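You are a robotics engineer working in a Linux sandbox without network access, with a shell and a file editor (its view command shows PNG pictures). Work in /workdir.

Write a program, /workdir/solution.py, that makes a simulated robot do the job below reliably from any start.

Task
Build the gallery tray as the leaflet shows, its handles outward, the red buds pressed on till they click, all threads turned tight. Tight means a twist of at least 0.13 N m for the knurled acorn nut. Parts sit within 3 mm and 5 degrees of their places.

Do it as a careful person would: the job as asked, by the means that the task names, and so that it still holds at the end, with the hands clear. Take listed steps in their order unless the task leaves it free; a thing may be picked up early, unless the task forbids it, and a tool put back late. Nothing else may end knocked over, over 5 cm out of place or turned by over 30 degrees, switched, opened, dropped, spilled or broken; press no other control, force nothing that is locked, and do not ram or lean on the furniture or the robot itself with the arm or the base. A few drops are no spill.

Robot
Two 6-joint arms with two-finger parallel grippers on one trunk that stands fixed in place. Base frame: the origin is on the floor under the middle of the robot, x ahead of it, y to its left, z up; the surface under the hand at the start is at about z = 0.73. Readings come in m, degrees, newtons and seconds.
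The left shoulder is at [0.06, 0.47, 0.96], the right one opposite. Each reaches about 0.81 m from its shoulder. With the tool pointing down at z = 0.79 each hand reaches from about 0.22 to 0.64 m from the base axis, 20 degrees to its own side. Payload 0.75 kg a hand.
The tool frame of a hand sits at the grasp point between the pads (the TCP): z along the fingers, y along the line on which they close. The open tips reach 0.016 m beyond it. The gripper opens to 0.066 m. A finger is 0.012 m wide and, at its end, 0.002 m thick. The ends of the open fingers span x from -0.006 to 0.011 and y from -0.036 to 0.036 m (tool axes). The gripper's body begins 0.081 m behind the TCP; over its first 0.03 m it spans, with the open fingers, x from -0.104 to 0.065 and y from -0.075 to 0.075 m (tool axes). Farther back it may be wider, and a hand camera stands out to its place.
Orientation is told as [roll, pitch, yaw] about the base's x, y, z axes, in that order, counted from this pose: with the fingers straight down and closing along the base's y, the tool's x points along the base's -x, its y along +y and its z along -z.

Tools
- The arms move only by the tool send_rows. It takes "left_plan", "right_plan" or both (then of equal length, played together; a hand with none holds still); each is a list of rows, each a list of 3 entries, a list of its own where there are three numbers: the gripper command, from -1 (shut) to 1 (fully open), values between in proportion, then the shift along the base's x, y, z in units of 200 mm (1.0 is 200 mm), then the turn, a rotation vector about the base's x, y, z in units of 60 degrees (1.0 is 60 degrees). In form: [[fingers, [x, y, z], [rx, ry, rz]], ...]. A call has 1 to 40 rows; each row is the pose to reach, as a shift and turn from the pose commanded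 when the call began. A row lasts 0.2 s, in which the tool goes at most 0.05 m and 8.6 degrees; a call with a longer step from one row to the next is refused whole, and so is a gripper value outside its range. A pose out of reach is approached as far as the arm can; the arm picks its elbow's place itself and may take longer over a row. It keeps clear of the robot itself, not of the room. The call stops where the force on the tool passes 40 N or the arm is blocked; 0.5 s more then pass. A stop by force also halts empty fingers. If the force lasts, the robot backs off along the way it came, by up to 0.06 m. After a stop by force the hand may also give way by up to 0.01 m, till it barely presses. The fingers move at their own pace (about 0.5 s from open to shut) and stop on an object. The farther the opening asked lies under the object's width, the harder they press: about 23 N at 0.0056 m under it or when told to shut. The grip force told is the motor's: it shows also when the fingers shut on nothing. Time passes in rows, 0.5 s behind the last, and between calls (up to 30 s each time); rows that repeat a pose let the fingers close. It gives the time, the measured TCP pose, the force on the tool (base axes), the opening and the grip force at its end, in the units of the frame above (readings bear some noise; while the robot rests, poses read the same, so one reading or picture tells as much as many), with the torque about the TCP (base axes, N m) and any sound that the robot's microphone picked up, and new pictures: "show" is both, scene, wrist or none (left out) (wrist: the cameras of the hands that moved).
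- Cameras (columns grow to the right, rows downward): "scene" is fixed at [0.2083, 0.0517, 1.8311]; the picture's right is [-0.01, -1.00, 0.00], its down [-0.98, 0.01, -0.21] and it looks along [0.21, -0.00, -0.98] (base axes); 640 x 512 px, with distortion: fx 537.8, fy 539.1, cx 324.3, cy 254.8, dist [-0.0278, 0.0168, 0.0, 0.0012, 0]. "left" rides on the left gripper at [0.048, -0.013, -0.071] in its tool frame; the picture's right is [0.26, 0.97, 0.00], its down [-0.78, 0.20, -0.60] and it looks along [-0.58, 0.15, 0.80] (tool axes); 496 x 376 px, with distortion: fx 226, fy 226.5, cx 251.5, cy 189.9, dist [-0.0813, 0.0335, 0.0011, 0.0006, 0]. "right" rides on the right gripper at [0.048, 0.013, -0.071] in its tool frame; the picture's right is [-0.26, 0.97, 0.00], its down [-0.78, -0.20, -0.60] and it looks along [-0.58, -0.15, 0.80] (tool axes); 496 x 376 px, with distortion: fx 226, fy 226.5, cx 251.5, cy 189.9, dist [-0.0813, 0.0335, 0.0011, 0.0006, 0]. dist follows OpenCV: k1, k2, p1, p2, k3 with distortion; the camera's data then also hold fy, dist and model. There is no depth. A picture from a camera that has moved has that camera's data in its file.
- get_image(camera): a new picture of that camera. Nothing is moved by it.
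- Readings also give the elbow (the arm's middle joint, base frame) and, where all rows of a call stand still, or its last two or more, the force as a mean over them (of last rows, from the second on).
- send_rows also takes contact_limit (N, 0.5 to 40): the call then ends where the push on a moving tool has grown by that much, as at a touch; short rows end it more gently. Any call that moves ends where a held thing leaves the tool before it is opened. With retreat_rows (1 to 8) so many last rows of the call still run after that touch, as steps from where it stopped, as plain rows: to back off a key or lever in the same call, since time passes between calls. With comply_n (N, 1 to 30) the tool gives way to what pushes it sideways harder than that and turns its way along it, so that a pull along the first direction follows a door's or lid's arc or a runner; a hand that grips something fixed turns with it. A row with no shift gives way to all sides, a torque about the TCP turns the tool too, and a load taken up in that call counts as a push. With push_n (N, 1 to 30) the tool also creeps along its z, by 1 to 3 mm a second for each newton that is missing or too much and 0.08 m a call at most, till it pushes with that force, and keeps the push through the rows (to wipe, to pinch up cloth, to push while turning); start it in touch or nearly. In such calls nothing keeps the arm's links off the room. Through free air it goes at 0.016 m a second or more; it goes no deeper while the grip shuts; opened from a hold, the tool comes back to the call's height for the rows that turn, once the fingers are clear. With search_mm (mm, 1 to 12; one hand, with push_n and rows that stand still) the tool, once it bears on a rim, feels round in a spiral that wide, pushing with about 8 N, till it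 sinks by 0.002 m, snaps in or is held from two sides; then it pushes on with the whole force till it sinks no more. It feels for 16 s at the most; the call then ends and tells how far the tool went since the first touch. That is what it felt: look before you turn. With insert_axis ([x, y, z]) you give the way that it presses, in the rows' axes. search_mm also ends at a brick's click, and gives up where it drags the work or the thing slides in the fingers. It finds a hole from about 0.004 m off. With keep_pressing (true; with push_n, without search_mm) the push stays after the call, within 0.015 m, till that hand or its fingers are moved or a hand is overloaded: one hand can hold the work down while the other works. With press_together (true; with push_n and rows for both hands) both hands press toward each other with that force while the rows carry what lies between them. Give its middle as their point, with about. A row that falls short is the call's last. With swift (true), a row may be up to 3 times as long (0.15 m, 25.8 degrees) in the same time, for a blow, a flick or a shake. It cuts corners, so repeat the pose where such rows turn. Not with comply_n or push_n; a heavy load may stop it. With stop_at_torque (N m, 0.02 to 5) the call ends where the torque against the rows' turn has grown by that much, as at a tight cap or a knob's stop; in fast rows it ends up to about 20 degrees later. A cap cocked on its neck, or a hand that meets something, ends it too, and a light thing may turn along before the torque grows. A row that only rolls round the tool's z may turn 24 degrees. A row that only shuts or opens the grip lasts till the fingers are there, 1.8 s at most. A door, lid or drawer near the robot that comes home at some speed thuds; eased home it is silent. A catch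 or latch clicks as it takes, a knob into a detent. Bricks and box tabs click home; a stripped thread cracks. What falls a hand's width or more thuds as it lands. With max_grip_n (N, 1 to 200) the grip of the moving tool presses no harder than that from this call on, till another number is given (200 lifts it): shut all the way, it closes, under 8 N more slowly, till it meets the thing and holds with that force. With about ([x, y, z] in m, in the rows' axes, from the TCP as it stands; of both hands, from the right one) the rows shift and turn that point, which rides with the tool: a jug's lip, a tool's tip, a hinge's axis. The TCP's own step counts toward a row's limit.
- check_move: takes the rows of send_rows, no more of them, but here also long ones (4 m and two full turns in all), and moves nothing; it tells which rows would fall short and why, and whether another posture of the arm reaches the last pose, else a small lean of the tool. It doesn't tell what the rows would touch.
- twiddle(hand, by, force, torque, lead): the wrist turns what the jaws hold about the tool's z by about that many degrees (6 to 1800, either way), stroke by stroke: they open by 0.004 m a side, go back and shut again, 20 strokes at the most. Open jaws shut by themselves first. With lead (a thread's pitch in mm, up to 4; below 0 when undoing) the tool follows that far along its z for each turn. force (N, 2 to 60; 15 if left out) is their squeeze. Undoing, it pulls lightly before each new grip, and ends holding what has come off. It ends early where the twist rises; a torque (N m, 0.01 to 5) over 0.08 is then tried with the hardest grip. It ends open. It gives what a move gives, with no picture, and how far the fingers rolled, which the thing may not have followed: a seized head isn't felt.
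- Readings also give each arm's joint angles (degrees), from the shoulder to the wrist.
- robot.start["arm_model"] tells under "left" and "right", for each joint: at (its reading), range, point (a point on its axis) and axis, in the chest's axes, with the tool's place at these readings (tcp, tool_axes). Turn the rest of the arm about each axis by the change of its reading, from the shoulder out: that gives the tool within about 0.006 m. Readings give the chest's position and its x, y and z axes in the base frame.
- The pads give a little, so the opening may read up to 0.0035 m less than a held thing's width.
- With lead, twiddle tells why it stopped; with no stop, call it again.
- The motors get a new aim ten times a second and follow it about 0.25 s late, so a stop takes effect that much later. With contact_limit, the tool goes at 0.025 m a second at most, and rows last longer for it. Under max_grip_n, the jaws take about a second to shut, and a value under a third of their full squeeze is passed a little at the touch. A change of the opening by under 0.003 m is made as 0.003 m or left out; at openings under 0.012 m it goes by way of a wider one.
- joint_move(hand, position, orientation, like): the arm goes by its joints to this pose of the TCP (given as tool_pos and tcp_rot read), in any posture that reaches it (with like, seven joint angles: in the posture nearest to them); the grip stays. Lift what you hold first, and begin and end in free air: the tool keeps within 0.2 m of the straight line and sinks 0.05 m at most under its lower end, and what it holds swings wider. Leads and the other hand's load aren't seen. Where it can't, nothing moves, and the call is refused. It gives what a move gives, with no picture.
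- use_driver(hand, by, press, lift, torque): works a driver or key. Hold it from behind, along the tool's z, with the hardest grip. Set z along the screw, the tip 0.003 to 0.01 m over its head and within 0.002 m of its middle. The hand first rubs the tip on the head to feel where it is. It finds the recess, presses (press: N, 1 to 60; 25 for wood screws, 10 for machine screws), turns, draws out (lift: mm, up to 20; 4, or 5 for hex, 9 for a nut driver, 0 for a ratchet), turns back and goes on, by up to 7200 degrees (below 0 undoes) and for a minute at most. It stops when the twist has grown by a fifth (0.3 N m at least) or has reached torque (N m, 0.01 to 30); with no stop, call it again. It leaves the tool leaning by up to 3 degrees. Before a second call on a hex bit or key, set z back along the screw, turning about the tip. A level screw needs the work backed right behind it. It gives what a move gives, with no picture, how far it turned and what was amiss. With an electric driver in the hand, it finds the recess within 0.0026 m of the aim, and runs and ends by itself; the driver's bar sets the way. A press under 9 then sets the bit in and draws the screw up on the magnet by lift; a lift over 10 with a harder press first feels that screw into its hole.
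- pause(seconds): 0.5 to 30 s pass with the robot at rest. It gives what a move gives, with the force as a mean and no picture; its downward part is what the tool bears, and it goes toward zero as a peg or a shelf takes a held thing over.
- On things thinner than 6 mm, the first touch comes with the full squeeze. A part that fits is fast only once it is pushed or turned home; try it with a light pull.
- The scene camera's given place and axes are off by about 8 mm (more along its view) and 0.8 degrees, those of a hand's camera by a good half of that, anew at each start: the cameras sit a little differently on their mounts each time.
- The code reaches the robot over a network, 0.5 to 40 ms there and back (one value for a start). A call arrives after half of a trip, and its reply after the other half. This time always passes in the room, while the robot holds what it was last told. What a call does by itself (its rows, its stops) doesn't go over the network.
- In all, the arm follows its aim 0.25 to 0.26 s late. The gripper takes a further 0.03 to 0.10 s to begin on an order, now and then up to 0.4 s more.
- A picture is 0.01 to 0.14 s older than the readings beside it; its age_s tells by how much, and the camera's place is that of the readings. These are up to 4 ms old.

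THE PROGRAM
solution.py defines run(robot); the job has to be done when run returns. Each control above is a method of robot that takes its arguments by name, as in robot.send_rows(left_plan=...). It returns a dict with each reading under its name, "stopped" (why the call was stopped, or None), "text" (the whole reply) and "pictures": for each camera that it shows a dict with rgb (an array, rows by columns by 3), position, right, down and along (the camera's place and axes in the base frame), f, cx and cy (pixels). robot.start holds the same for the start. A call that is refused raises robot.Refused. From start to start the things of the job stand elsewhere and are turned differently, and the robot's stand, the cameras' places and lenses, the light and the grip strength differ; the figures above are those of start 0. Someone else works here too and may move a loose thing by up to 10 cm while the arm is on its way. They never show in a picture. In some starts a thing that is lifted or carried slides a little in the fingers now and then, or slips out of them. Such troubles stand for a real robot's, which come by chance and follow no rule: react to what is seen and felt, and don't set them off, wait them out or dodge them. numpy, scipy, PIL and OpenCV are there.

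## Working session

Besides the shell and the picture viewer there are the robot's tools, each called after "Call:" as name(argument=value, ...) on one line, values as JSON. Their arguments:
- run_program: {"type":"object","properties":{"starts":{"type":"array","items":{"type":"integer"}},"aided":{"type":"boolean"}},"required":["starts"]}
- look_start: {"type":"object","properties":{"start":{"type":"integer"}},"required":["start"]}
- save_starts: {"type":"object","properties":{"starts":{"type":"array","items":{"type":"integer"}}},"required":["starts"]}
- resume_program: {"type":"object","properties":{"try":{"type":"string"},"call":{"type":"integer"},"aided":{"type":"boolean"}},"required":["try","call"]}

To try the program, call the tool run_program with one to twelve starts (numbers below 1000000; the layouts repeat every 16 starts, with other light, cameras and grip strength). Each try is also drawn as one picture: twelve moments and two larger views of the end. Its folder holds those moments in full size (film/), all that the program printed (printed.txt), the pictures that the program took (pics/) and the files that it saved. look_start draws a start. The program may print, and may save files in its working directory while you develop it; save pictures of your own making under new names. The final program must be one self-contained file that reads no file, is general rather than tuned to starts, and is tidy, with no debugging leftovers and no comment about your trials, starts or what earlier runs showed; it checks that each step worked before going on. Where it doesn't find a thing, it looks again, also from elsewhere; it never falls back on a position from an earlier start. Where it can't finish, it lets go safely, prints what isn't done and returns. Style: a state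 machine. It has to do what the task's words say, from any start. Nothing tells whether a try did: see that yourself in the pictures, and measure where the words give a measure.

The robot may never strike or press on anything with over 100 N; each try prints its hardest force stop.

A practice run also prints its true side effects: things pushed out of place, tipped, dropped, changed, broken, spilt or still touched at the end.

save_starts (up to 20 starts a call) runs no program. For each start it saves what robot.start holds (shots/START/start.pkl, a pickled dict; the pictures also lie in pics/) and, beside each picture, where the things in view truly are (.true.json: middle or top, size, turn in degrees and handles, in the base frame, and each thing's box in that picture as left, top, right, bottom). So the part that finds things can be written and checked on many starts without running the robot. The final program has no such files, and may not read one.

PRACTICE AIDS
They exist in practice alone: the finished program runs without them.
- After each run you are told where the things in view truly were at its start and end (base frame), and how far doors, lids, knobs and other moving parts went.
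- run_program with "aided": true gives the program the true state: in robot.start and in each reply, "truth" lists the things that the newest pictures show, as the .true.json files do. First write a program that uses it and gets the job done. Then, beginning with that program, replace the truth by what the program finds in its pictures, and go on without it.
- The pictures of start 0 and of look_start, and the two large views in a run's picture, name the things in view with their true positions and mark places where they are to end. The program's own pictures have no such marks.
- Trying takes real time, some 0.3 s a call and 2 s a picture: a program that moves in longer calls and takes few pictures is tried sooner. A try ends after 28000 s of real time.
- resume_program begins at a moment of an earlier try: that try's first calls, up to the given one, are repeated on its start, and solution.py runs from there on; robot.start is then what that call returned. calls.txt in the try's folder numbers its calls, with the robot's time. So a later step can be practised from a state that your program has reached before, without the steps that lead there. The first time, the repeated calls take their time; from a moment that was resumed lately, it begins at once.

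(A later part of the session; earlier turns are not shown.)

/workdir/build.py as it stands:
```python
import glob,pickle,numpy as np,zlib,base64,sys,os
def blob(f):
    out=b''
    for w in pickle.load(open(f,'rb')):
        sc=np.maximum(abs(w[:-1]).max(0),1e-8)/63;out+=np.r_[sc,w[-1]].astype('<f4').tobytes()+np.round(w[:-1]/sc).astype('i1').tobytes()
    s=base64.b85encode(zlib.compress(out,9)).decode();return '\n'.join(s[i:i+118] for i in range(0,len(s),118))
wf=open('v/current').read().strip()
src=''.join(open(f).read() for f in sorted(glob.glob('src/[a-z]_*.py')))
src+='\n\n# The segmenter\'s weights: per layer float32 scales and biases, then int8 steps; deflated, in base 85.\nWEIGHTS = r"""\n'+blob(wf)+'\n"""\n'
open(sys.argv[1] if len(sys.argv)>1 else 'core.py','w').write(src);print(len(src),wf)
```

```bash
cd /workdir; cat src/h_job.py; cat mall.sh; cat dev.py
```

```text
# ---------------------------------------------------------------- the job

NUT_OPENING = 26 * MM
# The point of the tool that is set on the nut's axis, at the height of its seat.
NUT_HOLD = np.array([1, 0, 23.2]) * MM
PITCH = 1 * MM
TIGHT, AMPLY_TIGHT = .145, .2


class Job:
    """The state machine. Each state does one piece of work, checks it and names the next state."""

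    STEPS = ('baluster', 'rail', 'handle', 'nut', 'rosette', 'bud')
    PATIENCE = {'survey': 3, 'make_room': 22, 'plate': 6, 'draw': 14, 'baluster': 34, 'rail': 10, 'handle': 14,
                'nut': 34, 'rosette': 16, 'bud': 20, 'check': 4}

    def __init__(self, robot):
        self.worker, self.seats, self.state, self.visits = Worker(robot), tray_seats(), 'survey', Counter()
        self.world, self.planner, self.hand = self.worker.world, self.worker.planner, self.worker.left

    def run(self):
        try:
            while self.state != 'done':
                self.step()
        except Stuck as reason:
            print(f'Giving up: {reason}.')
        self.finish()

    def step(self):
        self.visits[self.state] += 1
        self.worker.subject = None
        if self.visits[self.state] > self.PATIENCE[self.state]:
            raise Stuck(f'the step "{self.state}" does not work out')
        try:
            if self.state != 'survey' and not self.world.known('frame'):
                self.worker.find('frame')
                self.state = 'draw' if self.seats[0].done else self.state
            self.state = self.assemble(self.state) if self.state in self.STEPS else getattr(self, self.state)()
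        except Setback as setback:
            print(f'Setback in step "{self.state}": {setback}.')
            if self.worker.subject:
                self.worker.subject.failures += 1
            self.recover()

    def recover(self):
        for _ in range(3):
            try:
                return self.worker.free_hands()
            except Setback as setback:
                print(f'Setback while freeing the hands: {setback}.')

    def finish(self):
        if self.state != 'done':
            self.recover()
        for hand in self.world.hands:
            try:
                self.worker.park(hand)
            except Setback as setback:
                print(f'The {hand.side} hand could not be parked: {setback}.')
        missing = Counter(seat.kind for seat in self.seats if not seat.done)
        print('Not done: ' + ', '.join(f'{count} x {kind}' for kind, count in missing.items()) if missing else
              'The tray is built.')

    def open_seats(self, kind):
        return [seat for seat in self.seats if seat.kind == kind and not seat.done]

    def survey(self):
        self.worker.survey()
        self.worker.search(lambda: all(len(self.world.known(kind)) >= count for kind, count in COUNT.items()),
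                           self.world.mat.p)
        for rail in self.world.known('rail'):
            self.planner.kept_free['battens'] = rail.cloud()
        return 'make_room'

    def cleared(self, purpose, outline):
        """Whether nothing lies within an outline that is to be kept free; else one thing is taken out of it."""
        self.planner.kept_free[purpose] = outline
        blockers = [thing for thing in self.planner.blockers(outline) if thing.failures < 3]
        if blockers:
            kind = blockers[0].kind
            self.worker.transfer([thing for thing in blockers if thing.kind == kind], self.planner.handy(kind))
            self.worker.subject.failures += self.worker.subject in self.planner.blockers(outline)
        return not blockers

    def make_room(self):
        """Sets the frame where it can take the plate, and clears the way on from there."""
        frame = self.worker.frame
        R, p = self.planner.staging_place(frame)
        place = (R, p) if self.planner.stud_span(R, p) < STUD_REACH else self.planner.building_place((R, p))
        self.planner.kept_free['rail'] = self.planner.relay_place(place)
        if not self.cleared('way', self.planner.way((R, p), place)):
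            return 'make_room'
        if self.planner.takes_plate(frame):
            return 'plate'
        haul = self.planner.haul(self.hand, frame.p)
        if haul.any() and not self.cleared('way', np.r_[frame.cloud(), frame.cloud() + 1.3 * haul]):
            return 'make_room'
        self.worker.transfer([frame], lambda axes, middles: 25 * np.linalg.norm(middles - p, axis=1)
                             + 4 * abs(axes[:, 0] @ R[:, 1]))
        self.worker.inspect(frame.p, 1)
        return 'make_room'

    def plate(self):
        if not self.planner.takes_plate(self.worker.frame):
            return 'make_room'
        self.mount_large('plate')
        return 'draw' if self.seats[0].done else 'plate'

    def draw(self):
        """Draws frame and plate to where the left hand reaches every stud from straight above."""
        frame = self.worker.frame
        if self.planner.workable(frame):
            self.planner.kept_free['way'] = self.planner.way(frame.pose())
            return self.STEPS[0]
        place = self.planner.building_place(frame.pose())
        if self.cleared('way', self.planner.way(frame.pose(), place)):
            self.worker.drag(self.seats[0].part, *place)
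        return 'draw'

    def assemble(self, kind):
        if not self.open_seats(kind):
            return (*self.STEPS, 'check')[self.STEPS.index(kind) + 1]
        if not self.planner.workable(self.worker.frame):
            return 'draw'
        unfinished = [seat for seat in self.open_seats(kind) if seat.part]
        if unfinished:
            (self.tighten if kind == 'nut' else self.press_on_top)(unfinished[0])
        else:
            (self.mount_small if kind in RADIUS else self.mount_large)(kind)
        return kind

    def ready_part(self, kind):
        """A part that the left hand can take and mount, and its goals; if there is none, one is moved nearer."""
        def goals(_):
            return self.planner.seat_goals(self.worker.frame, self.open_seats(kind))

        parts = self.worker.find(kind)
        plans = [(self.planner.best_pick(t, [self.hand], self.planner.grips(t, True), goals(t)), t) for t in parts]
        cost, part = min(((plan[0] + t.failures if plan else np.inf, t) for plan, t in plans), key=lambda e: e[0])
        if cost < 2.2 + .3 * self.visits[kind] / COUNT[kind] or kind == 'plate' and cost < np.inf:
            return part, goals
        if kind != 'rail' or self.cleared('rail', self.planner.relay_place(self.worker.frame.pose())):
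            self.worker.transfer(parts, self.planner.handy(kind))
        return None, None

    def note_seated(self, kind):
        for thing in self.world.loose(kind):
            for seat in self.open_seats(kind):
                if self.worker.seated(thing, seat):
                    self.worker.attach(thing, seat)
                    self.planner.kept_free.pop(kind, None)
                    return True
        return False

    def mount_large(self, kind):
        worker = self.worker
        worker.find(kind)
        if self.note_seated(kind):
            return
        part, goals = self.ready_part(kind)
        if not part:
            return
        worker.pick(part, [self.hand], True, goals)
        fitting = worker.mount(self.open_seats(kind))
        fitting.push_home()
        self.hand.caught = False
        worker.let_go(self.hand, 6 * MM, .06)
        fitting.look()
        if not self.note_seated(kind):
            worker.inspect(part.p - .03 * UP, 2)
            if not self.note_seated(kind):
                raise Setback(f'the {kind} is not down on its seat')

    def mount_small(self, kind):
        part, goals = self.ready_part(kind)
        if not part:
            return
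        hand, worker = self.hand, self.worker
        worker.pick(part, [hand], True, goals)
        fitting = worker.mount(self.open_seats(kind))
        seat, part = fitting.seat, hand.held
        if kind == 'nut':
            seat.part = part
            hand.roll(hand.joints[5] + STROKE)
        elif kind == 'bud':
            seat.part = part
            seat.fast = any('snap' in hand.press(push * MM) for push in (14, 20))
        else:
            fitting.push_home()
        hand.relax()
        hand.held, hand.caught = None, False
        worker.attach(part, seat)
        if kind == 'nut':
            part.own_p = part.own_p + 5 * PITCH * UP
            return self.tighten(seat)
        self.leave(seat)

    def leave(self, seat):
        """Lets go of a small part on its seat and checks from above that it is there."""
        self.worker.let_go(self.hand, 7 * MM, max(seat.top - seat.p[2], HEIGHT[seat.kind]) + .015)
        fit = self.worker.look(self.hand).get(seat.part)
        if fit and fit.size > 12 and fit.present < .15:
            self.world.forget(seat.part)
            seat.part, seat.fast = None, seat.kind not in ('nut', 'bud')
            raise Setback(f'the {seat.kind} is not on its stud')

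    def regrip(self, seat):
        """Turns the open fingers back, above the handle's loop, and shuts them on the nut; returns the idle twist."""
        hand, worker = self.hand, self.worker

        def pose():
            R, p = worker.frame.R @ DOWN, worker.frame.p + worker.frame.R @ seat.p
            R = R @ rot_z(hand.solve(R, p)[5] - STROKE)
            return R, p - R @ NUT_HOLD, p

        R, p, base = pose()
        hand.work_fingers(NUT_OPENING)
        if norm(hand.p - p) < .012:
            hand.go((hand.R, np.r_[p[:2], p[2] + 9 * MM], .006))
        else:
            worker.use(hand)
            worker.travel(hand, R @ rot_z(20 * DEG), p + .022 * UP)
        hand.roll(hand.joints[5] - STROKE)
        idle = np.clip(-hand.twist, .05, .1)
        seat.part.loosen(doubt(0, .7, 0, 0))
        worker.frame.loosen(doubt(.6, 0, 0, .3))
        worker.look(hand)
        R, p, base = pose()
        hand.settle(R, p + 8 * MM * UP, 3 * MM, 2)
        hand.line_up(NUT_HOLD[None], base[None], .6 * MM)
        hand.sink(p[2], firmly=True)
        if hand.p[2] > p[2] + 3 * MM:
            raise Setback('the fingers do not get down beside the nut')
        hand.work_fingers(None)
        return idle

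    def tighten(self, seat):
        """Turns a nut that is on its thread, stroke by stroke, till the twist shows it tight."""
        hand, nut, idle = self.hand, seat.part, []
        for _ in range(12):
            idle.append(self.regrip(seat))
            if hand.opening < 14 * MM:
                break
            start, twists = hand.joints[5], [0]
            if hand.roll(start + STROKE, stop_at_torque=.09)['stopped'] or hand.twist > np.mean(idle) + .09:
                if hand.adrift:
                    hand.relax()
                while len(twists) < 7 and max(twists) < AMPLY_TIGHT and hand.joints[5] > -STROKE - 4 * DEG:
                    hand.roll(6 * DEG, 3 * DEG)
                    twists.append(hand.twist - np.mean(idle))
            height = max(nut.own_p[2] - PITCH * (start - hand.joints[5]) / (2 * np.pi), seat.p[2])
            nut.own_p = np.r_[nut.own_p[:2], height]
            seat.fast = max(twists) > (TIGHT if len(twists) == 7 else AMPLY_TIGHT)
            if seat.fast:
                break
        self.leave(seat)

    def press_on_top(self, seat):
        """Presses a bud that stands on its stud with the shut fingers till it clicks."""
        hand, frame = self.hand, self.worker.frame
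        goals = self.planner.seat_goals(frame, [seat])
        own_p = TIP + UP * (HEIGHT['bud'] + 3 * MM)
        _, R, p, _ = self.planner.best_goal(hand, DOWN, own_p, 0, goals, hand.joints, Obstacles([]))
        if R is None:
            raise Setback('the bud is out of reach')
        self.worker.use(hand)
        hand.set_grip(None)
        self.worker.travel(hand, R, p + 5 * MM * UP)
        hand.line_up(TIP[None], (p + R @ TIP)[None], .6 * MM)
        hand.sink(p[2] - 6 * MM)
        seat.fast = any('snap' in hand.press(push * MM) for push in (14, 22, 30))
        hand.go((R, p + 6 * MM * UP, .008))
        hand.set_grip(.03)
        self.leave(seat)

    def check(self):
        self.worker.inspect(self.worker.frame.p + .03 * UP, 2)
        return 'done'


def run(robot):
    Job(robot).run()
#!/bin/bash
# mock on layouts given (default all), two at a time
L=${@:-$(seq 16 31)}; echo $L | tr ' ' '\n' | CFG='{"steps":0}' xargs -P2 -I{} sh -c 'python mock.py {} > mk/o{}.txt 2>&1'
for i in $L; do cat mk/o$i.txt | grep -v "^\[\]\|The tray is built\|(call" | cut -c1-200 | head -${N:-12}; done
"""development harness around core.Job: trace, snapshots for labelling, checkpoints"""
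import os,sys,pickle,time,traceback,json,io,copy
os.environ['OMP_NUM_THREADS']=os.environ['OPENBLAS_NUM_THREADS']='1'
sys.path.insert(0,'/workdir')
import numpy as np,cv2,core
from core import *
np.set_printoptions(linewidth=200,suppress=True,precision=1)
NAME={'frame':'frame','plate':'plate','rail':'rail','handle':'handle','baluster':'balu','nut':'knur','rosette':'rose','bud':'enam'}
class Halt(BaseException): pass
class Proxy:
    def __init__(s,robot,cfg): s.r,s.start,s.Refused,s.n,s.t,s.truth,s.cfg,s.depth=robot,robot.start,robot.Refused,0,robot.start.get('t',0),[],cfg,0;s.f=open('trace.txt','w',buffering=1);s.t0=s.t;s.rows=[]
    def log(s,*a): print(f'{s.n:4d} {s.t:6.1f}','  '*s.depth+' '.join(str(x) for x in a),file=s.f)
    def send_rows(s,**k):
        if s.t-s.t0>s.cfg.get('seconds',1e9): raise Halt('time')
        s.n+=1;r=s.r.send_rows(**k);s.t=r['t'];h='left' if 'left_plan' in k else 'right';s.last=r
        s.rows.append((s.n,k,{a:b for a,b in r.items() if a not in('pictures','truth','text')}))
        if r['stopped'] or 'heard' in r['text']: s.log('!!',r['stopped'],[l for l in r['text'].split('\n') if 'heard' in l])
        return r
    def joint_move(s,**k):
        s.n+=1;r=s.r.joint_move(**k);s.t=r['t'];s.last=r;s.log('joint_move',k['hand'],r['stopped'],r[k['hand']+'_tool_pos'],r[k['hand']+'_tcp_rot']);s.rows.append((s.n,k,{a:b for a,b in r.items() if a not in('pictures','truth','text')}));return r
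    def get_image(s,**k):
        s.n+=1;r=s.r.get_image(**k);s.truth=r.get('truth',[]);s.pic=r['pictures'][k['camera']];return r
def versus(t,truth):
    c=t.p+t.R@((CLOUDS[t.kind].min(0)+CLOUDS[t.kind].max(0))/2);L=[u for u in truth if NAME.get(t.kind,'?') in u['name']]
    if L:
        u=min(L,key=lambda u:norm(u['centre']-c));d=(c-u['centre'])*1e3
        if norm(d)<40: return f"{t.kind}{np.round(d,1)}t{tilt_of(t.R)/DEG:.0f}/{u['tilt']:.0f}"
    return f'{t.kind}?{np.round(c*1e3)}t{tilt_of(t.R)/DEG:.0f}'
def short(a):
    if isinstance(a,Thing): return f'{a.kind}@{np.round(a.p*1e3).astype(int)}'
    if isinstance(a,Hand): return a.side
    if isinstance(a,Seat): return f'seat-{a.kind}{np.round(a.p[:2]*1e3).astype(int)}'
    if isinstance(a,(list,tuple)): return '['+','.join(filter(None,map(short,a)))+']'
    if isinstance(a,np.ndarray): return str(np.round(a*1e3,1)) if a.shape==(3,) else ''
    if isinstance(a,float): return '%.4g'%a
    return str(a) if isinstance(a,(int,str,bool,np.bool_)) else ''
PX=None
def wrap(cls,name,after=None):
    f=getattr(cls,name,None)
    if f is None or hasattr(f,'orig'): return
    def g(self,*a,**k):
        if not after: PX.log(name,short(a))
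        PX.depth+=not after
        try: r=f(self,*a,**k)
        except Setback as e:
            if not getattr(e,'told',0): PX.log('SETBACK',e);e.told=1;checkpoint(JOB,'s')
            raise
        finally: PX.depth-=not after
        if after: after(self,a,k,r)
        elif isinstance(r,(bool,np.bool_)): PX.log(name,'->',r)
        return r
    g.orig=f;setattr(cls,name,g)
def after_go(h,a,k,r):
    R,p=a[-1][:2];F=np.array(PX.last[h.side+'_force'])
    PX.log('go',h.side[0],len(a),short(p),'miss',short(h.p-p),np.round(turn_of(h.R@R.T)/DEG,1),'T'*k.get('touching',0),'op%.1f'%(h.opening*1e3),'Fz%.0f'%F[2],'q',np.round(h.joints/DEG).astype(int))
def after_view(w,a,k,v):
    v.n,v.truth=PX.n,PX.truth
    if PX.cfg.get('snap',1): os.makedirs('snap',exist_ok=True);cv2.imwrite(f'snap/{v.n:04d}.png',PX.pic['rgb'][...,::-1])
def after_in(w,a,k,fits):
    v=a[0];W=w.world;Ts=[W.mat]+W.known()+v.hand.fingers
    key=[t for t in fits if t.parent is v.hand and t.kind in COUNT or t.kind in('frame','plate','rail')]
    PX.log('look',v.hand.side[0],v.n,' '.join(f'{t.kind[:4]}{"*"*(t.parent is v.hand)}:{f.share:.2f}/{f.size:.0f}'+('' if f.taken else 'X')+(f'/s{f.strain:.0f}' if f.strain>15 else '') for t,f in fits.items() if t in key or not f.taken and f.size>15),'|',' '.join(versus(t,v.truth) for t in key if t.parent in W.hands or t.kind=='frame') if v.truth else '')
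    if PX.cfg.get('snap',1):
        d=dict(n=v.n,side=v.hand.side,focal=v.focal,centre=v.centre,lens=v.lens,R=v.R,eye=v.eye,opening=v.opening,joints=v.joints,he=(v.hand.camera.own_R,v.hand.camera.own_p),state=JOB.state,truth=v.truth,errors=v.hand.errors.copy())
        with W.looking_back():
            W.enter(v);d['R'],d['eye']=v.R,v.eye
            d['things']=[dict(id=id(t),kind=t.kind,R=t.R,p=t.p,parent=None if not t.parent else getattr(t.parent,'side','frame'),fit=(fits[t].share,fits[t].size,fits[t].taken,fits[t].present) if t in fits else None) for t in Ts]
        pickle.dump(d,open(f'snap/{v.n:04d}.pkl','wb'))
def checkpoint(job,pre=''):
    w=job.worker;keep=w.robot,w.segmenter,w.views;w.robot=w.segmenter=w.left.robot=w.right.robot=None;w.views=[]
    os.makedirs('ck',exist_ok=True);pickle.dump((job,PX.r.dump() if type(PX.r).__name__=='Mock' else None),open(f'ck/{pre}{PX.n:04d}.pkl','wb'))
    w.robot,w.segmenter,w.views=keep;w.left.robot=w.right.robot=w.robot
def run(robot,cfg=None):
    global PX,JOB
    cfg=cfg or json.load(open('/workdir/cfg.json'));PX=Proxy(robot,cfg);t0=time.time();c0=time.process_time()
    for n in 'survey search find post_watcher grasp pick let_go put_down transfer drag inspect mount attach free_hands lower'.split()+cfg.get('wrap',[]): wrap(Worker,n)
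    for n in 'engage slip_on feel_in push_home'.split(): wrap(Fitting,n)
    for n in 'tighten press_on_top leave'.split(): wrap(Job,n)
    wrap(Hand,'go',after_go);wrap(Worker,'take_view',after_view);wrap(Worker,'take_in',after_in)
    wrap(Hand,'work_fingers',lambda h,a,k,r:PX.log('fingers',short(a),'-> %.1f'%(h.opening*1e3)))
    def landing(h,a,k,r):
        P=h.p+a[0]@h.R.T;J=h.levers(P)[:,:,1];m=P+J*((a[1]-P)[:,2].mean()/J[:,2].mean())-a[1];PX.log('line_up','%.1f'%(np.linalg.norm(m[:,:2],axis=1).max()*1e3),short(m.mean(0)),'h%.1f'%((P-a[1])[:,2].min()*1e3));h.lined=a[:2]
    def sunk(h,a,k,r):
        o,t=getattr(h,'lined',None) or (np.zeros((1,3)),h.p[None]);h.lined=None;PX.log('sink','%.1f'%(a[0]*1e3),'miss %.1f'%((h.p[2]-a[0])*1e3),'off',short((h.p+o@h.R.T-t).mean(0)),'op%.1f'%(h.opening*1e3),'Fz%.0f'%PX.last[h.side+'_force'][2])
    wrap(Hand,'line_up',landing);wrap(Hand,'sink',sunk)
    wrap(Hand,'wiggle',lambda h,a,k,r:PX.log('wiggle','miss',short(h.p-a[1])))
    wrap(Hand,'roll',lambda h,a,k,r:PX.log('roll %.0f'%(a[0]/DEG),'q6 %.0f twist %.3f op %.1f'%(h.joints[5]/DEG,h.twist,h.opening*1e3),short(h.p)))
    wrap(World,'forget',lambda w,a,k,r:PX.log('forget',short(a)));wrap(World,'add',lambda w,a,k,r:PX.log('add',short(r),'t%.0f'%(tilt_of(r.R)/DEG)))
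    if cfg.get('resume'):
        JOB=pickle.load(open(cfg['resume'],'rb'))[0];w=JOB.worker;w.robot=w.left.robot=w.right.robot=PX;w.segmenter=core.Segmenter();PX.n=int(cfg['resume'][-8:-4])
        if cfg.get('patch'): exec(cfg['patch'],dict(globals(),job=JOB))
    else: JOB=Job(PX)
    job=JOB;step=Job.step;S=[];rec=Job.recover;nset=[0]
    def mystep(self):
        if self.state in cfg.get('until',[]): raise Halt('until')
        if nset[0]>=cfg.get('setbacks',99): raise Halt('setbacks')
        checkpoint(self);PX.log('=====',self.state);S.append(f'{self.state[:4]}@{PX.n}');step(self)
    def myrec(self): nset[0]+=1;print(f'  (call {PX.n})');rec(self)
    Job.step,Job.recover=mystep,myrec
    try: job.run()
    except Halt as e: print('HALT',e);checkpoint(job)
    except Exception: traceback.print_exc(file=sys.stdout);PX.log(traceback.format_exc())
    finally: Job.step,Job.recover=step,rec
    pickle.dump(PX.rows,open('rows.pkl','wb'))
    if cfg.get('steps',1): print(' '.join(S))
    print(f'state {job.state} calls {PX.n} sim {PX.t:.0f}s real {time.time()-t0:.0f}s cpu {time.process_time()-c0:.0f}s setbacks {nset[0]}')
    return job
```

```bash
cd /workdir; cat src/f_plan.py
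```

```text
# ---------------------------------------------------------------- planning

Grip = namedtuple('Grip', 'cost R p pad closing width hold')
TIP = np.array([4.2, 0, 16.2]) * MM
# Large parts: where they are pinched (mm), along which own axis, how wide they are there and the fingers open (mm).
PINCHES = {
    'frame': [((0, 72 * s, 45), 1, 5.2, 22) for s in (1, -1)],
    'plate': [((0, 91.5 * s, 2.6), 1, 2.1, 14) for s in (1, -1)] + [((131.5 * s, 0, 3.5), 0, 2.1, 16) for s in (1, -1)],
    'rail': [((0, 71.8 * s, 1), 1, 14.6, 26) for s in (1, -1)] + [((114.6 * s, 0, 1), 0, 20.4, 32) for s in (1, -1)],
    'handle': [((0, 0, 1.5), 0, 19.2, 25.5)] + [((0, 42 * s, 1.5), 0, 19.2, 28) for s in (1, -1)],
}
# Heavy parts: the least and the most (degrees) by which they droop from the pinch, as the grip is strong or weak.
DROOP = {'frame': (4, 9), 'plate': (1, 23), 'rail': (0, 2)}
# Small parts: the height on their axis (mm) that meets this point of the pads (tool axes, mm), to move or to mount them.
MOVING_HOLD = {'baluster': (15, (4.5, 0, 11)), 'nut': (9, (4.5, 0, 11)), 'rosette': (4, (4.2, 0, 13)),
               'bud': (8, (4.5, 0, 11))}
MOUNTING_HOLD = {'baluster': (20, (3, 0, 11)), 'nut': (7, (.5, 0, 11)), 'rosette': (4, (4, 0, 13.3)),
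                 'bud': (7, (3, 0, 11))}
RIGHTS_ITSELF = {'baluster': 18, 'nut': 28, 'rosette': 28, 'bud': 24}
# The cost of putting a thing down in the tray's way, on the rail's battens or where the rail is to be handed on.
KEEPING_FREE = {'way': 7, 'battens': 9, 'rail': 2}
STROKE = 158 * DEG
STUD_REACH = .576
LIFTING_REACH = .615
BODY_FACE = np.array([(x, y, -80) for x in (-100, -60, -20, 20, 60) for y in (-70, -25, 25, 70)]
                     + [(65, y, -59) for y in (-25, 25)]) * MM
MAP_CORNER, MAP_STEP, MAP_SHAPE = np.array([0, -.9]), 3 * MM, (340, 620)


def gripper_gap(points, opening):
    """How far points (tool axes) stay from the fingers and from the gripper's body and camera."""
    if not len(points):
        return 1.
    x, y, z = points.T / MM
    back, out = 16.2 - z, abs(y) - opening / 2 / MM
    fingers = np.max([-back, back - 100, .94 * (-.7 - .364 * back - x), .98 * (x - 9.1 - .19 * back), -out,
                      .92 * (out - 2.05 - .433 * back)], 0)
    body = np.max([z + 81, -104 - x, x - 65, abs(y) - 75], 0)
    camera = np.max([z + 60, abs(x - 50) - 22, abs(y) - 36], 0)
    return min(fingers.min(), body.min() - 4, camera.min() - 4) * MM


def gripper_corners(opening):
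    """Eight corners of the fingers, then those of the body and the camera, in the tool's axes."""
    half = opening / 2 / MM
    return np.array([(x, side * y, z) for x, y, z in (
        (-.7, half + 1, 16.2), (9.1, half + 1, 16.2), (-4, half + 6, 7), (11, half + 6, 7), (68, 75, -77),
        (-107, 75, -77), (75, 36, -56)) for side in (1, -1)]) * MM


def pointing(closing, pitch, down=-UP):
    """The tool's axes with the fingers closing along a direction and pitched about it."""
    z = turn(closing * pitch) @ down
    return np.c_[np.cross(closing, z), closing, z]


def upright(thing):
    return tilt_of(thing.R) < 9 * DEG or thing.kind in ('baluster', 'rosette') and tilt_of(thing.R) > 171 * DEG


def drooped(R, p, pad, degrees):
    """A part's pose after it has drooped from the point where it is pinched."""
    sag = turn(unit(np.cross(UP, p - pad)) * degrees * DEG)
    return sag @ R, pad + sag @ (p - pad)


def cells_of(points):
    cells = np.clip(((points[..., :2] - MAP_CORNER) / MAP_STEP).round().astype('i4'), 0, np.array(MAP_SHAPE) - 1)
    return cells[..., 0], cells[..., 1]


def hull_of(points):
    return cv2.convexHull(np.stack(cells_of(points)[::-1], 1).astype('i4'))


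def gap_map(outlines):
    """A function that tells how far points stay, seen from above, from the hulls of these sets of points."""
    free = np.ones(MAP_SHAPE, 'u1')
    for points in outlines:
        cv2.fillConvexPoly(free, hull_of(points), 0)
    gaps = cv2.distanceTransform(free, cv2.DIST_L2, 5) * MAP_STEP
    return lambda points: gaps[cells_of(points)]


def footprint(kind, step=.02):
    """Points all over a large part's plan."""
    low, high = CLOUDS[kind].min(0), CLOUDS[kind].max(0)
    xs, ys = (np.linspace(low[k], high[k], int((high[k] - low[k]) / step) + 2) for k in (0, 1))
    return np.array([(x, y, 0) for x in xs for y in ys])


class Obstacles:
    """Points on the things that a hand has to keep clear of, and a map of their heights."""

    def __init__(self, clouds):
        self.points = np.concatenate(clouds + [np.zeros((0, 3))])
        heights = np.full(MAP_SHAPE, MAT_TOP)
        np.maximum.at(heights, cells_of(self.points), self.points[:, 2])
        self.heights = cv2.dilate(heights, np.ones((11, 11)))

    def under_body(self, Rs, ps):
        """For tool poses, how far the gripper's body stays above everything."""
        points = (BODY_FACE @ Rs.transpose(0, 2, 1)) + ps[:, None]
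        return (points[..., 2] - self.heights[cells_of(points)]).min(1)


class Planner:
    """Chooses grips, places and viewpoints that are in reach and clear of everything known."""

    def __init__(self, world, builder):
        self.world, self.builder = world, builder
        self.kept_free = {}

    def mat_axes(self):
        """The mat's axes with x to the robot's right and y away from it."""
        R = rot_z(heading(self.world.mat.R[:, 0]))
        return R if R[0, 1] > 0 else rot_z(np.pi) @ R

    def mat_grid(self, half_length, half_width, step):
        xs, ys = (np.linspace(-half, half, int(2 * half / step) + 1) for half in (half_length, half_width))
        return np.array([(x, y, 0) for x in xs for y in ys]) @ self.mat_axes().T + [*self.world.mat.p[:2], MAT_TOP]

    def span(self, p):
        """The level distance of points from the building arm's shoulder."""
        return np.linalg.norm((p - self.builder.shoulder)[..., :2], axis=-1)

    def haul(self, hand, p):
        """The shift toward its shoulder after which an arm has the strength to lift the frame from p."""
        way = (hand.shoulder - p) * [1, 1, 0]
        return unit(way) * max(norm(way) - LIFTING_REACH, 0)

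    def obstacles(self, without=None):
        return Obstacles([t.cloud() for t in self.world.known() if t is not without])

    def crowding(self, R, p, width, points, wanted=6 * MM):
        """The cost of a tool pose for what it comes close to; infinite where it collides."""
        corners = gripper_corners(width) @ R.T + p
        above = corners[:, 2] - self.world.floor_at(corners, 1.5 * MM)
        gap = gripper_gap((points[(abs(points - p) < .17).all(1)] - p) @ R, width)
        if above[8:].min() < 0 or above[:8].min() < -2 * MM or gap < min(wanted - 4 * MM, -3 * MM):
            return np.inf
        x, y, z = ((np.r_[corners, [p - .27 * R[:, 2]]] - self.world.mat.p) @ self.mat_axes()).T
        outside = max((y - BOARD[1] - .04 - .4 * z).max(), 2.4 * (abs(x).max() - BOARD[0] - .115), 0)
        return (.6 * max(wanted - gap, 0) / (6 * MM) + 2 * (gap < wanted - 5 * MM) + 50 * outside
                + .3 * max(1 - above[8:].min() / .015, 0))

    def off_the_floor(self, grip):
        """The grip, raised a little if the fingertips need that."""
        corners = gripper_corners(grip.width)[:8] @ grip.R.T + grip.p
        lift = np.clip((self.world.floor_at(corners, 1.5 * MM) + .7 * MM - corners[:, 2]).max(), 0, 3 * MM)
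        return grip._replace(cost=grip.cost + 100 * lift, p=grip.p + lift * UP)

    def small_grips(self, thing, mounting):
        height, pad = (MOUNTING_HOLD if mounting else MOVING_HOLD)[thing.kind]
        hold, axis = 2 * RADIUS[thing.kind], UP if upright(thing) else thing.R[:, 2]
        at = thing.middle + axis * (height * MM - HEIGHT[thing.kind] / 2)
        if upright(thing):
            closings = [level(angle * DEG) for angle in range(0, 360, 15)]
            pitches = (0,) if mounting else (0, 14, -14, 26, -26, 36, -36, 45, -45)
        else:
            closings = [] if mounting else [side * unit(np.cross(UP, axis)) for side in (1, -1)]
            pitches = range(-48, 49, 6)
        for closing in closings:
            for pitch in pitches:
                R = pointing(closing, pitch * DEG)
                for spare, edge, cost in ((13, 0, 0), (7, 0, .4), (7, 3.5, .8))[:2 if mounting else 3]:
                    p = at - R @ (pad - np.array([edge, 0, 0])) * MM
                    yield Grip(cost + (pitch / 80) ** 2, R, p, at, closing, hold + spare * MM, hold)
        if not mounting and abs(axis[2]) < .6 and thing.kind != 'rosette':
            hold = HEIGHT[thing.kind]
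            for closing in (axis, -axis):
                for pitch in (0, 14, -14, 26, -26):
                    R = pointing(unit(closing * [1, 1, 0]), pitch * DEG)
                    yield Grip(1 + abs(pitch) / 60, R, thing.middle - R @ pad * MM, thing.middle, closing,
                               hold + 10 * MM, hold)

    def large_grips(self, thing, pinches, leans=(0,)):
        R, p = thing.pose()
        pad = np.array([3, 0, -4]) * MM if thing.kind == 'frame' else TIP
        for place, axis, hold, width in pinches:
            at = p + R @ place * MM
            for side in (1, -1):
                for pitch in (0, 8, -8, 16, -16, 24, -24, 32, -32)[:5 if thing.kind == 'plate' else 9]:
                    for lean in leans:
                        tool = turn(unit(np.cross(UP, at - p)) * lean * DEG) @ pointing(side * R[:, axis], pitch * DEG,
                                                                                        -R[:, 2])
                        cost = (pitch / (12 if thing.kind == 'plate' else 28)) ** 2 + lean / 40
                        cost += 1.8 * (thing.kind == 'handle' and place[1] != 0 or thing.kind == 'rail' and axis == 0)
                        lift = UP * 4.9 * MM * abs(np.sin(pitch * DEG))
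                        yield Grip(cost, tool, at + lift - tool @ pad, at, side * R[:, axis], width * MM, hold * MM)

    def grips(self, thing, mounting):
        if thing.kind in RADIUS:
            return self.small_grips(thing, mounting)
        return self.large_grips(thing, PINCHES[thing.kind][:2 if thing.kind == 'plate' or thing.kind == 'rail'
                                                           and mounting else None])

    def best_pick(self, thing, hands, grips, goals):
        """The cheapest (cost, hand, grip) that can take the thing and bring it to one of the goals, or None."""
        obstacles, grips = self.obstacles(thing), list(grips)
        if not grips:
            return None
        Rs, ps = np.array([g.R for g in grips]), np.array([g.p for g in grips])
        variety = np.random.default_rng(thing.failures).random(len(grips)) * .4 * thing.failures
        options = [(cost + grip.cost, hand, grip) for hand in hands for cost, grip in zip(
            hand.effort(Rs, ps, hand.joints) + hand.effort(Rs, ps + .1 * UP) / 2 + variety, grips) if cost < np.inf]
        best, least = (np.inf,), goals.least if goals else 0
        for cost, hand, grip in sorted(options, key=lambda option: option[0]):
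            if cost + least >= best[0]:
                break
            grip = self.off_the_floor(grip._replace(cost=cost))
            cost = grip.cost + self.crowding(grip.R, grip.p, grip.width, obstacles.points)
            start = hand.solve(grip.R, grip.p)
            if thing.kind == 'frame':
                cost += max(72 - hand.solve(grip.R, grip.p + .06 * UP)[2] / DEG, 0) / 14
                cost += 10 * norm(self.haul(hand, thing.p))
            if thing.kind == 'handle':
                loop = thing.cloud()[CLOUDS['handle'][:, 2] > 10 * MM]
                cost += 600 * max(2 * MM - gripper_gap((loop - grip.p) @ grip.R, grip.width), 0)
            if cost + least < best[0]:
                if goals:
                    poses = [drooped(*thing.pose(), grip.pad, degrees) for degrees in DROOP.get(thing.kind, [0])]
                    cost += max(self.best_goal(hand, grip.R.T @ R, (p - grip.p) @ grip.R, grip.hold, goals, start,
                                               obstacles)[0] for R, p in poses)
                best = (cost, hand, grip) if cost < best[0] else best
        return best if best[0] < np.inf else None

    def best_goal(self, hand, own_R, own_p, hold, goals, start, obstacles):
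        """The cheapest of the goals for a thing held like this: cost, the tool's pose and the goal's index."""
        Rs, ps, costs = goals.tool_poses(own_R, own_p)
        lowest = (Rs[:, 2] @ gripper_corners(hold)[8:].T).min(1) + ps[:, 2]
        costs, best = np.where(lowest > MAT_TOP, costs, np.inf), (np.inf, None, None, None)
        open_ = np.flatnonzero(costs < np.inf)
        costs[open_] += hand.effort(Rs[open_], ps[open_], start)
        open_ = np.flatnonzero(costs < np.inf)
        costs[open_] += hand.effort(Rs[open_], ps[open_] + goals.rise * UP) / 2
        costs[open_] += 150 * np.maximum(4 * MM - obstacles.under_body(Rs[open_], ps[open_]), 0)
        for index in np.argsort(costs)[:40]:
            if costs[index] < best[0]:
                cost = costs[index] + self.crowding(Rs[index], ps[index], hold + goals.spare, obstacles.points,
                                                    goals.gap)
                best = (cost, Rs[index], ps[index], index) if cost < best[0] else best
        return best

    def free_places(self, thing, preference):
        """Goals for putting a thing down on the mat; preference(turn, middles) tells what each costs."""
        small, obstacles = thing.kind in RADIUS, self.obstacles(thing)
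        gap_at = gap_map([t.cloud() for t in self.world.known() if t is not thing])
        kept = [(KEEPING_FREE[name], gap_map([outline])) for name, outline in self.kept_free.items()
                if thing.kind not in ('frame', name)]
        middle = (CLOUDS[thing.kind].min(0) + CLOUDS[thing.kind].max(0)) / 2
        spots, Rs, ps, costs = self.mat_grid(*(BOARD - .018), .02), [], [], []
        for posture, posture_cost in self.postures(thing):
            for yaw in range(0, 360, 15):
                R = rot_z(yaw * DEG) @ posture
                origins = spots - (R @ middle) * [1, 1, 0] - UP * (CLOUDS[thing.kind] @ R[2]).min()
                if small:
                    plan, width, inside = spots[:, None], .014, self.world.inside_mat(spots) - .012
                else:
                    plan, width = origins[:, None] + footprint(thing.kind) @ R.T, 0
                    feet = FEET['frame'] * .9 if thing.kind == 'rail' else FEET[thing.kind]
                    inside = self.world.inside_mat(origins[:, None] + feet @ R.T).min(1) - .006
                gap = gap_at(plan).min(1) - width
                cost = posture_cost + preference(R, spots) + 25 * np.maximum(.03 - gap, 0) + 20 * np.maximum(
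                    .015 - inside, 0) + .3 * np.linalg.norm(spots - thing.p, axis=1)
                for weight, kept_gap_at in kept:
                    kept_gap = kept_gap_at(plan).min(1) - width
                    cost += weight * (kept_gap < 8 * MM) + 15 * np.maximum(.025 - kept_gap, 0)
                if small and abs(R[2, 2]) < .3:
                    cost += self.righting_effort(R[:, 2], spots, obstacles)
                good = np.flatnonzero((gap > .007) & (inside > 0))
                ranks = np.unique((np.linspace(0, 1, 45 if small else 150) ** 2 * len(good)).astype(int))[:-1]
                good = good[np.argsort(cost[good])[ranks]]
                Rs.append(np.broadcast_to(R, (len(good), 3, 3)))
                ps.append(origins[good])
                costs.append(cost[good])
        return Goals(*map(np.concatenate, (Rs, ps, costs)), spare=(6 if thing.kind == 'handle' else 10) * MM)

    def postures(self, thing):
        """The ways up in which a thing may be put down, with their costs; a small part may lean toward the hand."""
        if thing.kind not in RADIUS:
            return [(self.mat_axes(), 0.)]
        axis, approach = thing.R[:, 2], thing.parent.R[:, 2] if thing.parent else -UP
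        postures = []
        for end in (axis, -axis) if thing.kind in ('baluster', 'rosette') else (axis,):
            righting = swing(end, UP)
            relief = turn_of(swing(righting @ approach, -UP))
            tilts = [tilt for tilt in np.linspace(0, RIGHTS_ITSELF[thing.kind], 4) if tilt * DEG <= norm(relief) < 2.8]
            postures += [(turn(unit(relief) * tilt * DEG) @ righting @ thing.R, tilt / 30) for tilt in tilts]
        if thing.kind != 'rosette' and abs(axis @ approach) < .9:
            lying = swing(axis, level(heading(axis if abs(axis[2]) < .7 else -approach * axis[2])))
            postures.append((lying @ thing.R, 2.5))
        return postures

    def righting_effort(self, axis, spots, obstacles):
        """The cost of taking a part that lies at these spots from beyond its tip, so as to stand it up."""
        costs = []
        for side in (1, -1):
            R = pointing(side * unit(np.cross(UP, axis)), side * 40 * DEG)
            ps = spots + 9 * MM * UP - R @ TIP * .7
            room = obstacles.under_body(np.broadcast_to(R, (len(ps), 3, 3)), ps)
            costs.append(self.builder.effort(R, ps) + 150 * np.maximum(6 * MM - room, 0))
        return np.minimum(np.min(costs, 0), 3)

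    def handy(self, kind):
        """The preference for places from which the building arm can go on with a part."""
        def preference(R, middles):
            if kind == 'rail':
                span = np.minimum(*(self.span(middles + side * .072 * R[:, 1]) for side in (1, -1)))
            else:
                span = self.span(middles)
            return 8 * np.maximum(span - .5, 0) + 25 * np.maximum(span - .565, 0) + 5 * np.maximum(.33 - span, 0)

        return preference

    def seat_goals(self, frame, seats):
        """Goals for mounting a part on one of these seats. A nut's lets the wrist make a whole stroke; with the
        plate, a stud ends in the finger's hollow back."""
        Rs, ps, owners = [], [], []
        for seat in seats:
            p = frame.p + frame.R @ seat.p
            turns = [frame.R @ R for R in seat.turns]
            if seat.kind in RADIUS:
                turns = [frame.R @ rot_z(yaw * DEG) @ DOWN for yaw in range(0, 360, 15)]
            if seat.kind == 'nut':
                turns = [turns[0] @ rot_z(self.builder.solve(turns[0], p)[5] - STROKE + 8 * DEG)]
            Rs, ps, owners = Rs + turns, ps + [p] * len(turns), owners + [seat] * len(turns)
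        goals = Goals(Rs, ps, [seat.failures for seat in owners], seat.top - seat.p[2] + .03, 6 * MM,
                      (-12 if seat.kind == 'plate' else 1) * MM, seat.kind in RADIUS)
        goals.seats = owners
        return goals

    def plate_effort(self, R, p):
        """The cost of lowering the plate on to a frame with these axes at these places."""
        costs = []
        for out in (R[:, 1], -R[:, 1]):
            for closing, pitch in product((out, -out), (0, 8, -8, 16, -16)):
                tools = [turn(np.cross(UP, out) * degrees * DEG) @ pointing(closing, pitch * DEG)
                         for degrees in DROOP['plate']]
                efforts = [sum(self.builder.effort(tool, p + out * .0915 + z * UP - tool @ TIP) for z in (.025, .115))
                           for tool in tools]
                costs.append(np.maximum(*efforts) + (pitch / 30) ** 2)
        return np.min(costs, 0)

    def stud_span(self, R, p):
        return self.span(p[..., None, :] + np.c_[STUDS, np.zeros(6)] * MM @ R.T).max(-1)

    def footing(self, R, p):
        return self.world.inside_mat(p[..., None, :] + FEET['frame'] @ R.T).min(-1)

    def takes_plate(self, frame):
        """Whether the frame stands on the mat, along it, where the plate can be lowered on to it."""
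        R, p = frame.pose()
        others = [t.cloud() for t in self.world.loose('rail')]
        return (self.footing(R, p) > 0 and abs(R[:, 0] @ self.mat_axes()[:, 0]) > .92 and self.plate_effort(R, p) < .55
                and gap_map(others)(p + footprint('plate') @ R.T).min() > 4 * MM)

    def blockers(self, way):
        hull = hull_of(way)
        return [t for t in self.world.loose('handle', *RADIUS) if max(
            cv2.pointPolygonTest(hull, (float(y), float(x)), True) for (y, x), in hull_of(t.cloud())) > -6 * MM / MAP_STEP]

    def way(self, *poses):
        """The outline that the plate, with the fingers at its ends, sweeps between these poses."""
        outline = np.array([(x * a, y * b, 0) for x, y in ((137, 97), (158, 15)) for a in (1, -1) for b in (1, -1)])
        return np.concatenate([p + outline * MM @ R.T for R, p in poses])

    def staging_place(self, frame):
        """Where the frame is to take the plate."""
        if self.takes_plate(frame):
            return frame.pose()
        R, spots = self.mat_axes(), self.mat_grid(*(BOARD - .02), .02)
        gap = gap_map([t.cloud() for t in self.world.loose('plate', 'rail')])(spots[:, None] + footprint('plate') @ R.T)
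        costs = 2 * self.plate_effort(R, spots) + 3 * self.stud_span(R, spots) + 40 * np.maximum(.012 - gap.min(1), 0)
        costs[(self.footing(R, spots) < 8 * MM) | (gap.min(1) <= 0)] = np.inf
        best = min(np.argsort(costs)[:40], key=lambda k: costs[k] + .35 * len(self.blockers(self.way((R, spots[k])))))
        return R, spots[best]

    def workable(self, frame):
        return self.stud_span(*frame.pose()) < STUD_REACH and self.footing(*frame.pose()) > 0

    def building_place(self, start):
        """Where the tray is to be built: on the mat, with every stud in easy reach, and little in the way there."""
        R, spots = self.mat_axes(), self.mat_grid(*(BOARD - .02), .01)
        spans = self.stud_span(R, spots)
        costs = (15 * np.maximum(spans - .535, 0) + 100 * np.maximum(spans - .562, 0)
                 + 6 * abs((spots - start[1]) @ R[:, 1]) + 60 * np.maximum(.022 - self.footing(R, spots), 0))
        best = min(np.argsort(costs)[:50],
                   key=lambda k: costs[k] + .3 * len(self.blockers(self.way(start, (R, spots[k])))))
        return R, spots[best]

    def relay_place(self, tray):
        """The outline of the place where the right hand is to lay the rail for the left one."""
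        R, spots, plan = self.mat_axes(), self.mat_grid(*(BOARD - [.115, .075]), .015), footprint('rail')
        gap_at = gap_map([self.way(tray), self.kept_free.get('battens', tray[1][None])])
        gap = gap_at(spots[:, None] + plan @ R.T).min(1)
        stretch = self.span((spots + .115 * R[:, 0]) * [1, -1, 1])
        costs = self.handy('rail')(R, spots) + 10 * np.maximum(stretch - .56, 0) + 60 * np.maximum(.025 - gap, 0)
        outlines = {k: spots[k] + plan * 1.1 @ R.T for k in np.argsort(costs)[:40]}
        return outlines[min(outlines, key=lambda k: costs[k] + .3 * len(self.blockers(outlines[k])))]

    def viewpoint(self, hand, target, distance, lowest, sight=-UP, keep_off=np.zeros((0, 3))):
        """A tool pose that shows the target clear of the fingers, as nearly along sight as may be; or None."""
        Rs = np.array([rot_z(yaw * DEG) @ rot_y(-pitch * DEG) @ DOWN for yaw in range(0, 360, 15)
                       for pitch in (-25, -12, 0, 12, 25, 38)])
        sights = Rs @ unit(np.array([-.25, .05 * -hand.sign, .96]))
        ps = target - sights * distance - Rs @ hand.camera.own_p
        ps[:, 2] = np.maximum(ps[:, 2], lowest - (Rs[:, 2] @ gripper_corners(WIDE_OPEN).T).min(1))
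        costs = hand.effort(Rs, ps, hand.joints) + 1.2 * np.linalg.norm(sights - sight, axis=1)
        costs[abs((ps - self.world.mat.p) @ self.mat_axes()[:, 0]) > BOARD[0]] = np.inf
        for index in np.argsort(costs)[:60]:
            R, p = Rs[index], ps[index]
            if costs[index] < np.inf and gripper_gap((keep_off - p) @ R, WIDE_OPEN) > .04 and self.crowding(
                    R, p, WIDE_OPEN, keep_off[:0]) < .5:
                return R, p
        return None


class Goals:
    """Poses at which a carried thing may end, with their costs. rise is how far above them it must get too,
    spare how much wider the fingers open there, gap the room that they should have."""

    def __init__(self, Rs, ps, costs, rise=.1, spare=10 * MM, gap=6 * MM, of_tool=False):
        self.Rs, self.ps, self.costs = np.array(Rs), np.array(ps), np.array(costs, float)
        self.rise, self.spare, self.gap, self.of_tool = rise, spare, gap, of_tool
        self.least = self.costs.min(initial=np.inf)

    def tool_poses(self, own_R, own_p):
        Rs = self.Rs if self.of_tool else self.Rs @ own_R.T
        return Rs, self.ps - Rs @ own_p, self.costs


class Seat:
    """The place of one part on the frame (its axes, mm), with the part's own holes and the studs' height there."""

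    def __init__(self, kind, at, height, turns=(0,), holes=((0, 0),)):
        self.kind, self.p, self.turns = kind, np.array([*at, height]) * MM, [rot_z(a * DEG) for a in turns]
        self.holes = np.c_[holes, np.zeros(len(holes))] * MM
        self.top = (75.6 if at in MIDDLE_STUDS else 78) * MM
        self.part, self.fast, self.failures = None, kind not in ('nut', 'bud'), 0

    @property
    def done(self):
        return bool(self.part) and self.fast


def tray_seats():
    return ([Seat('plate', (0, 0), 22, (0, 180), STUDS)] + [Seat('baluster', at, 24.2) for at in STUDS]
            + [Seat('rail', (0, 0), 54, (0, 180), STUDS)]
            + [Seat('handle', (x, 0), 62, (yaw,), ((0, 45), (0, -45))) for x, yaw in ((112, 0), (-112, 180))]
            + [Seat('nut', at, 70) for at in CORNER_STUDS] + [Seat('rosette', at, 62) for at in MIDDLE_STUDS]
            + [Seat('bud', at, 70) for at in MIDDLE_STUDS])
```

```bash
cd /workdir; python build.py; timeout 500 ./mall.sh 23 16
```

```text
436949 v/w4.pkl
# 23
  MOCK 273 hand in floor -0.0020482873848566285
  MOCK 333 hand in floor -0.007473549453045458
Setback in step "handle": there is no way to take the handle.
Setback in step "handle": there is no way to take the handle.
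Setback in step "handle": there is no way to take the handle.
Setback in step "handle": there is no way to take the handle.
Setback in step "handle": there is no way to take the handle.
Setback in step "handle": there is no way to take the handle.
HALT setbacks
state handle calls 432 sim 627s real 48s cpu 46s setbacks 6
['handle', 'rosette', 'rosette', 'nut', 'nut', 'nut', 'bud', 'bud', 'nut']
# 16
  MOCK 288 hand in floor -0.005654564742041179
Setback in step "nut": the arm fell short of its aim.
  MOCK 805 left hits frame -1.7
  MOCK 805 left hits bud -3.9
  MOCK 806 left hits bud -2.4
  MOCK 818 hand in floor -0.002133955319839398
state done calls 858 sim 1247s real 83s cpu 80s setbacks 1
```

```bash
cd /workdir; cat plan.py d2.py; ls mk/23/ck | tail -n 8; grep -n "=====\|transfer\|put_down\|SETBACK" mk/23/trace.txt | head -70
```

```text
"""plan drawings of checkpoints"""
import dev,sys,pickle,mont
from dev import *
try: from mock import Obj,Arm
except Exception: pass
COL=dict(frame=(0,0,0),plate=(0,0,160),rail=(0,160,200),handle=(120,120,120),baluster=(255,0,0),rosette=(200,0,200),nut=(0,170,255),bud=(0,0,255),mat=(0,160,0))
def plan(job,name=''):
    im=np.full((270,600,3),255,'u1');U=lambda p:np.stack([(.66-p[...,1])*520,(.73-p[...,0])*520],-1).astype('i4');W=job.world
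    for y in(.47,-.47): cv2.circle(im,tuple(map(int,U(np.array([.06,y])))),int(.585*520),(200,200,200))
    for k in job.planner.kept_free.values(): cv2.polylines(im,[cv2.convexHull(U(k))],True,(255,220,180))
    for t in [W.mat]+W.known():
        if t is None: continue
        c=t.cloud()
        if t.kind in('mat','plate'): cv2.polylines(im,[cv2.convexHull(U(c))],True,COL[t.kind])
        else:
            for u in U(c): im[np.clip(u[1],0,269),np.clip(u[0],0,599)]=COL[t.kind]
    cv2.putText(im,name+' '+job.state,(5,262),0,.45,(0,0,0));return im
if __name__=='__main__':
    mont.mont([plan(pickle.load(open(f,'rb'))[0],f[-22:]) for f in sys.argv[1:]],2,'v/m.png')
from dev import *
import glob,__main__
class Obj: pass
class Arm: pass
__main__.Obj,__main__.Arm=Obj,Arm
def ld(f): 
    job=pickle.load(open(f,'rb'))[0];return job,job.world,job.planner,job.worker
if __name__=='__main__':
  for f in sys.argv[1:]:
    job,W,P,w=ld(f);t=W.known('plate')[0];h=w.left;goals=P.seat_goals(w.frame,job.open_seats('plate'));ob=P.obstacles(t)
    print(f,short(w.frame),heading(w.frame.R[:,0])/DEG,short(t),'effort',P.plate_effort(*w.frame.pose()))
    for g in P.grips(t,True):
        e=h.effort(g.R,g.p)
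        if e==np.inf: continue
        out=[]
        for d in(1,12,23):
            R,p=drooped(*t.pose(),g.pad,d);Rs,ps,_=goals.tool_poses(g.R.T@R,(p-g.p)@g.R);k=np.argmin(P.span(ps))
            out.append('%.1f q%s/%d c%.1f'%(P.best_goal(h,g.R.T@R,(p-g.p)@g.R,g.hold,goals,h.solve(g.R,g.p),ob)[0],np.round(h.solve(Rs[k],ps[k])/DEG).astype(int)[1:],h.solve(Rs[k],ps[k]+goals.rise*UP)[2]/DEG,P.crowding(Rs[k],ps[k],g.hold+.006,ob.points,.001)))
        print(short(g.pad),'%.1f %.1f %.1f'%(g.cost,e,P.crowding(g.R,P.off_the_floor(g).p,g.width,ob.points)),out)
0428.pkl
0432.pkl
s0410.pkl
s0414.pkl
s0418.pkl
s0422.pkl
s0426.pkl
s0430.pkl
1:   0    0.0 ===== survey
52:  28   40.3 ===== make_room
53:  28   40.3 transfer [[handle@[451 450 740]]]
62:  34   48.0   put_down [left]
71:  41   56.6 ===== make_room
72:  41   56.6 transfer [[baluster@[453 175 740]]]
81:  47   65.7   put_down [left]
89:  53   74.5 ===== make_room
90:  53   74.5 ===== plate
141:  89  116.1 ===== draw
165: 109  150.8 ===== draw
166: 109  150.8 ===== baluster
200: 130  175.3 ===== baluster
234: 151  199.2 ===== baluster
268: 172  223.9 ===== baluster
302: 193  250.8 ===== baluster
304: 193  250.8 transfer [[baluster@[316 239 738],baluster@[322 321 738]]]
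313: 199  259.1   put_down [left]
321: 206  274.0 ===== baluster
355: 227  300.4 ===== baluster
357: 227  300.4 transfer [[baluster@[322 321 738]]]
366: 233  315.7   put_down [left]
374: 240  331.2 ===== baluster
408: 261  358.6 ===== baluster
409: 261  358.6 ===== rail
412: 261  358.6 transfer [[rosette@[468 -77 740]]]
421: 268  371.6   put_down [left]
430: 274  382.2 ===== rail
433: 274  382.2 transfer [[nut@[403  25 749]]]
442: 280  390.6   put_down [left]
450: 286  403.2 ===== rail
453: 286  403.2 transfer [[bud@[418  -8 749]]]
463: 293  417.1   put_down [right]
477: 305  440.7 ===== rail
480: 305  440.7 transfer [[bud@[399  85 740]]]
490: 312  454.2   put_down [left]
498: 318  464.0 ===== rail
501: 318  464.0 transfer [[rail@[ 589 -252  747]]]
513: 327  478.6   put_down [right]
524: 335  491.6 ===== rail
574: 370  534.4 ===== rail
575: 370  534.4 ===== handle
578: 370  534.4 transfer [[handle@[ 403 -376  740],handle@[393 425 740]]]
588: 377  548.3   put_down [right]
597: 384  559.9 ===== handle
635: 408  593.3 ===== handle
638: 408  593.3 transfer [[handle@[393 425 740]]]
643: 410  595.7       SETBACK there is no way to take the handle
648: 412  598.2 ===== handle
651: 412  598.2 transfer [[handle@[393 425 740]]]
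656: 414  600.7       SETBACK there is no way to take the handle
661: 416  603.2 ===== handle
664: 416  603.2 transfer [[handle@[393 425 740]]]
669: 418  607.1       SETBACK there is no way to take the handle
674: 420  609.6 ===== handle
677: 420  609.6 transfer [[handle@[393 425 740]]]
682: 422  612.3       SETBACK there is no way to take the handle
687: 424  614.8 ===== handle
690: 424  614.8 transfer [[handle@[393 425 740]]]
695: 426  618.9       SETBACK there is no way to take the handle
700: 428  621.4 ===== handle
703: 428  621.4 transfer [[handle@[393 425 740]]]
708: 430  624.9       SETBACK there is no way to take the handle
```

```bash
cd /workdir; rm -f v/m.png; python plan.py mk/23/ck/0028.pkl mk/23/ck/0041.pkl mk/23/ck/0109.pkl mk/23/ck/0408.pkl; ls v/m.png
```

```text
v/m.png
```

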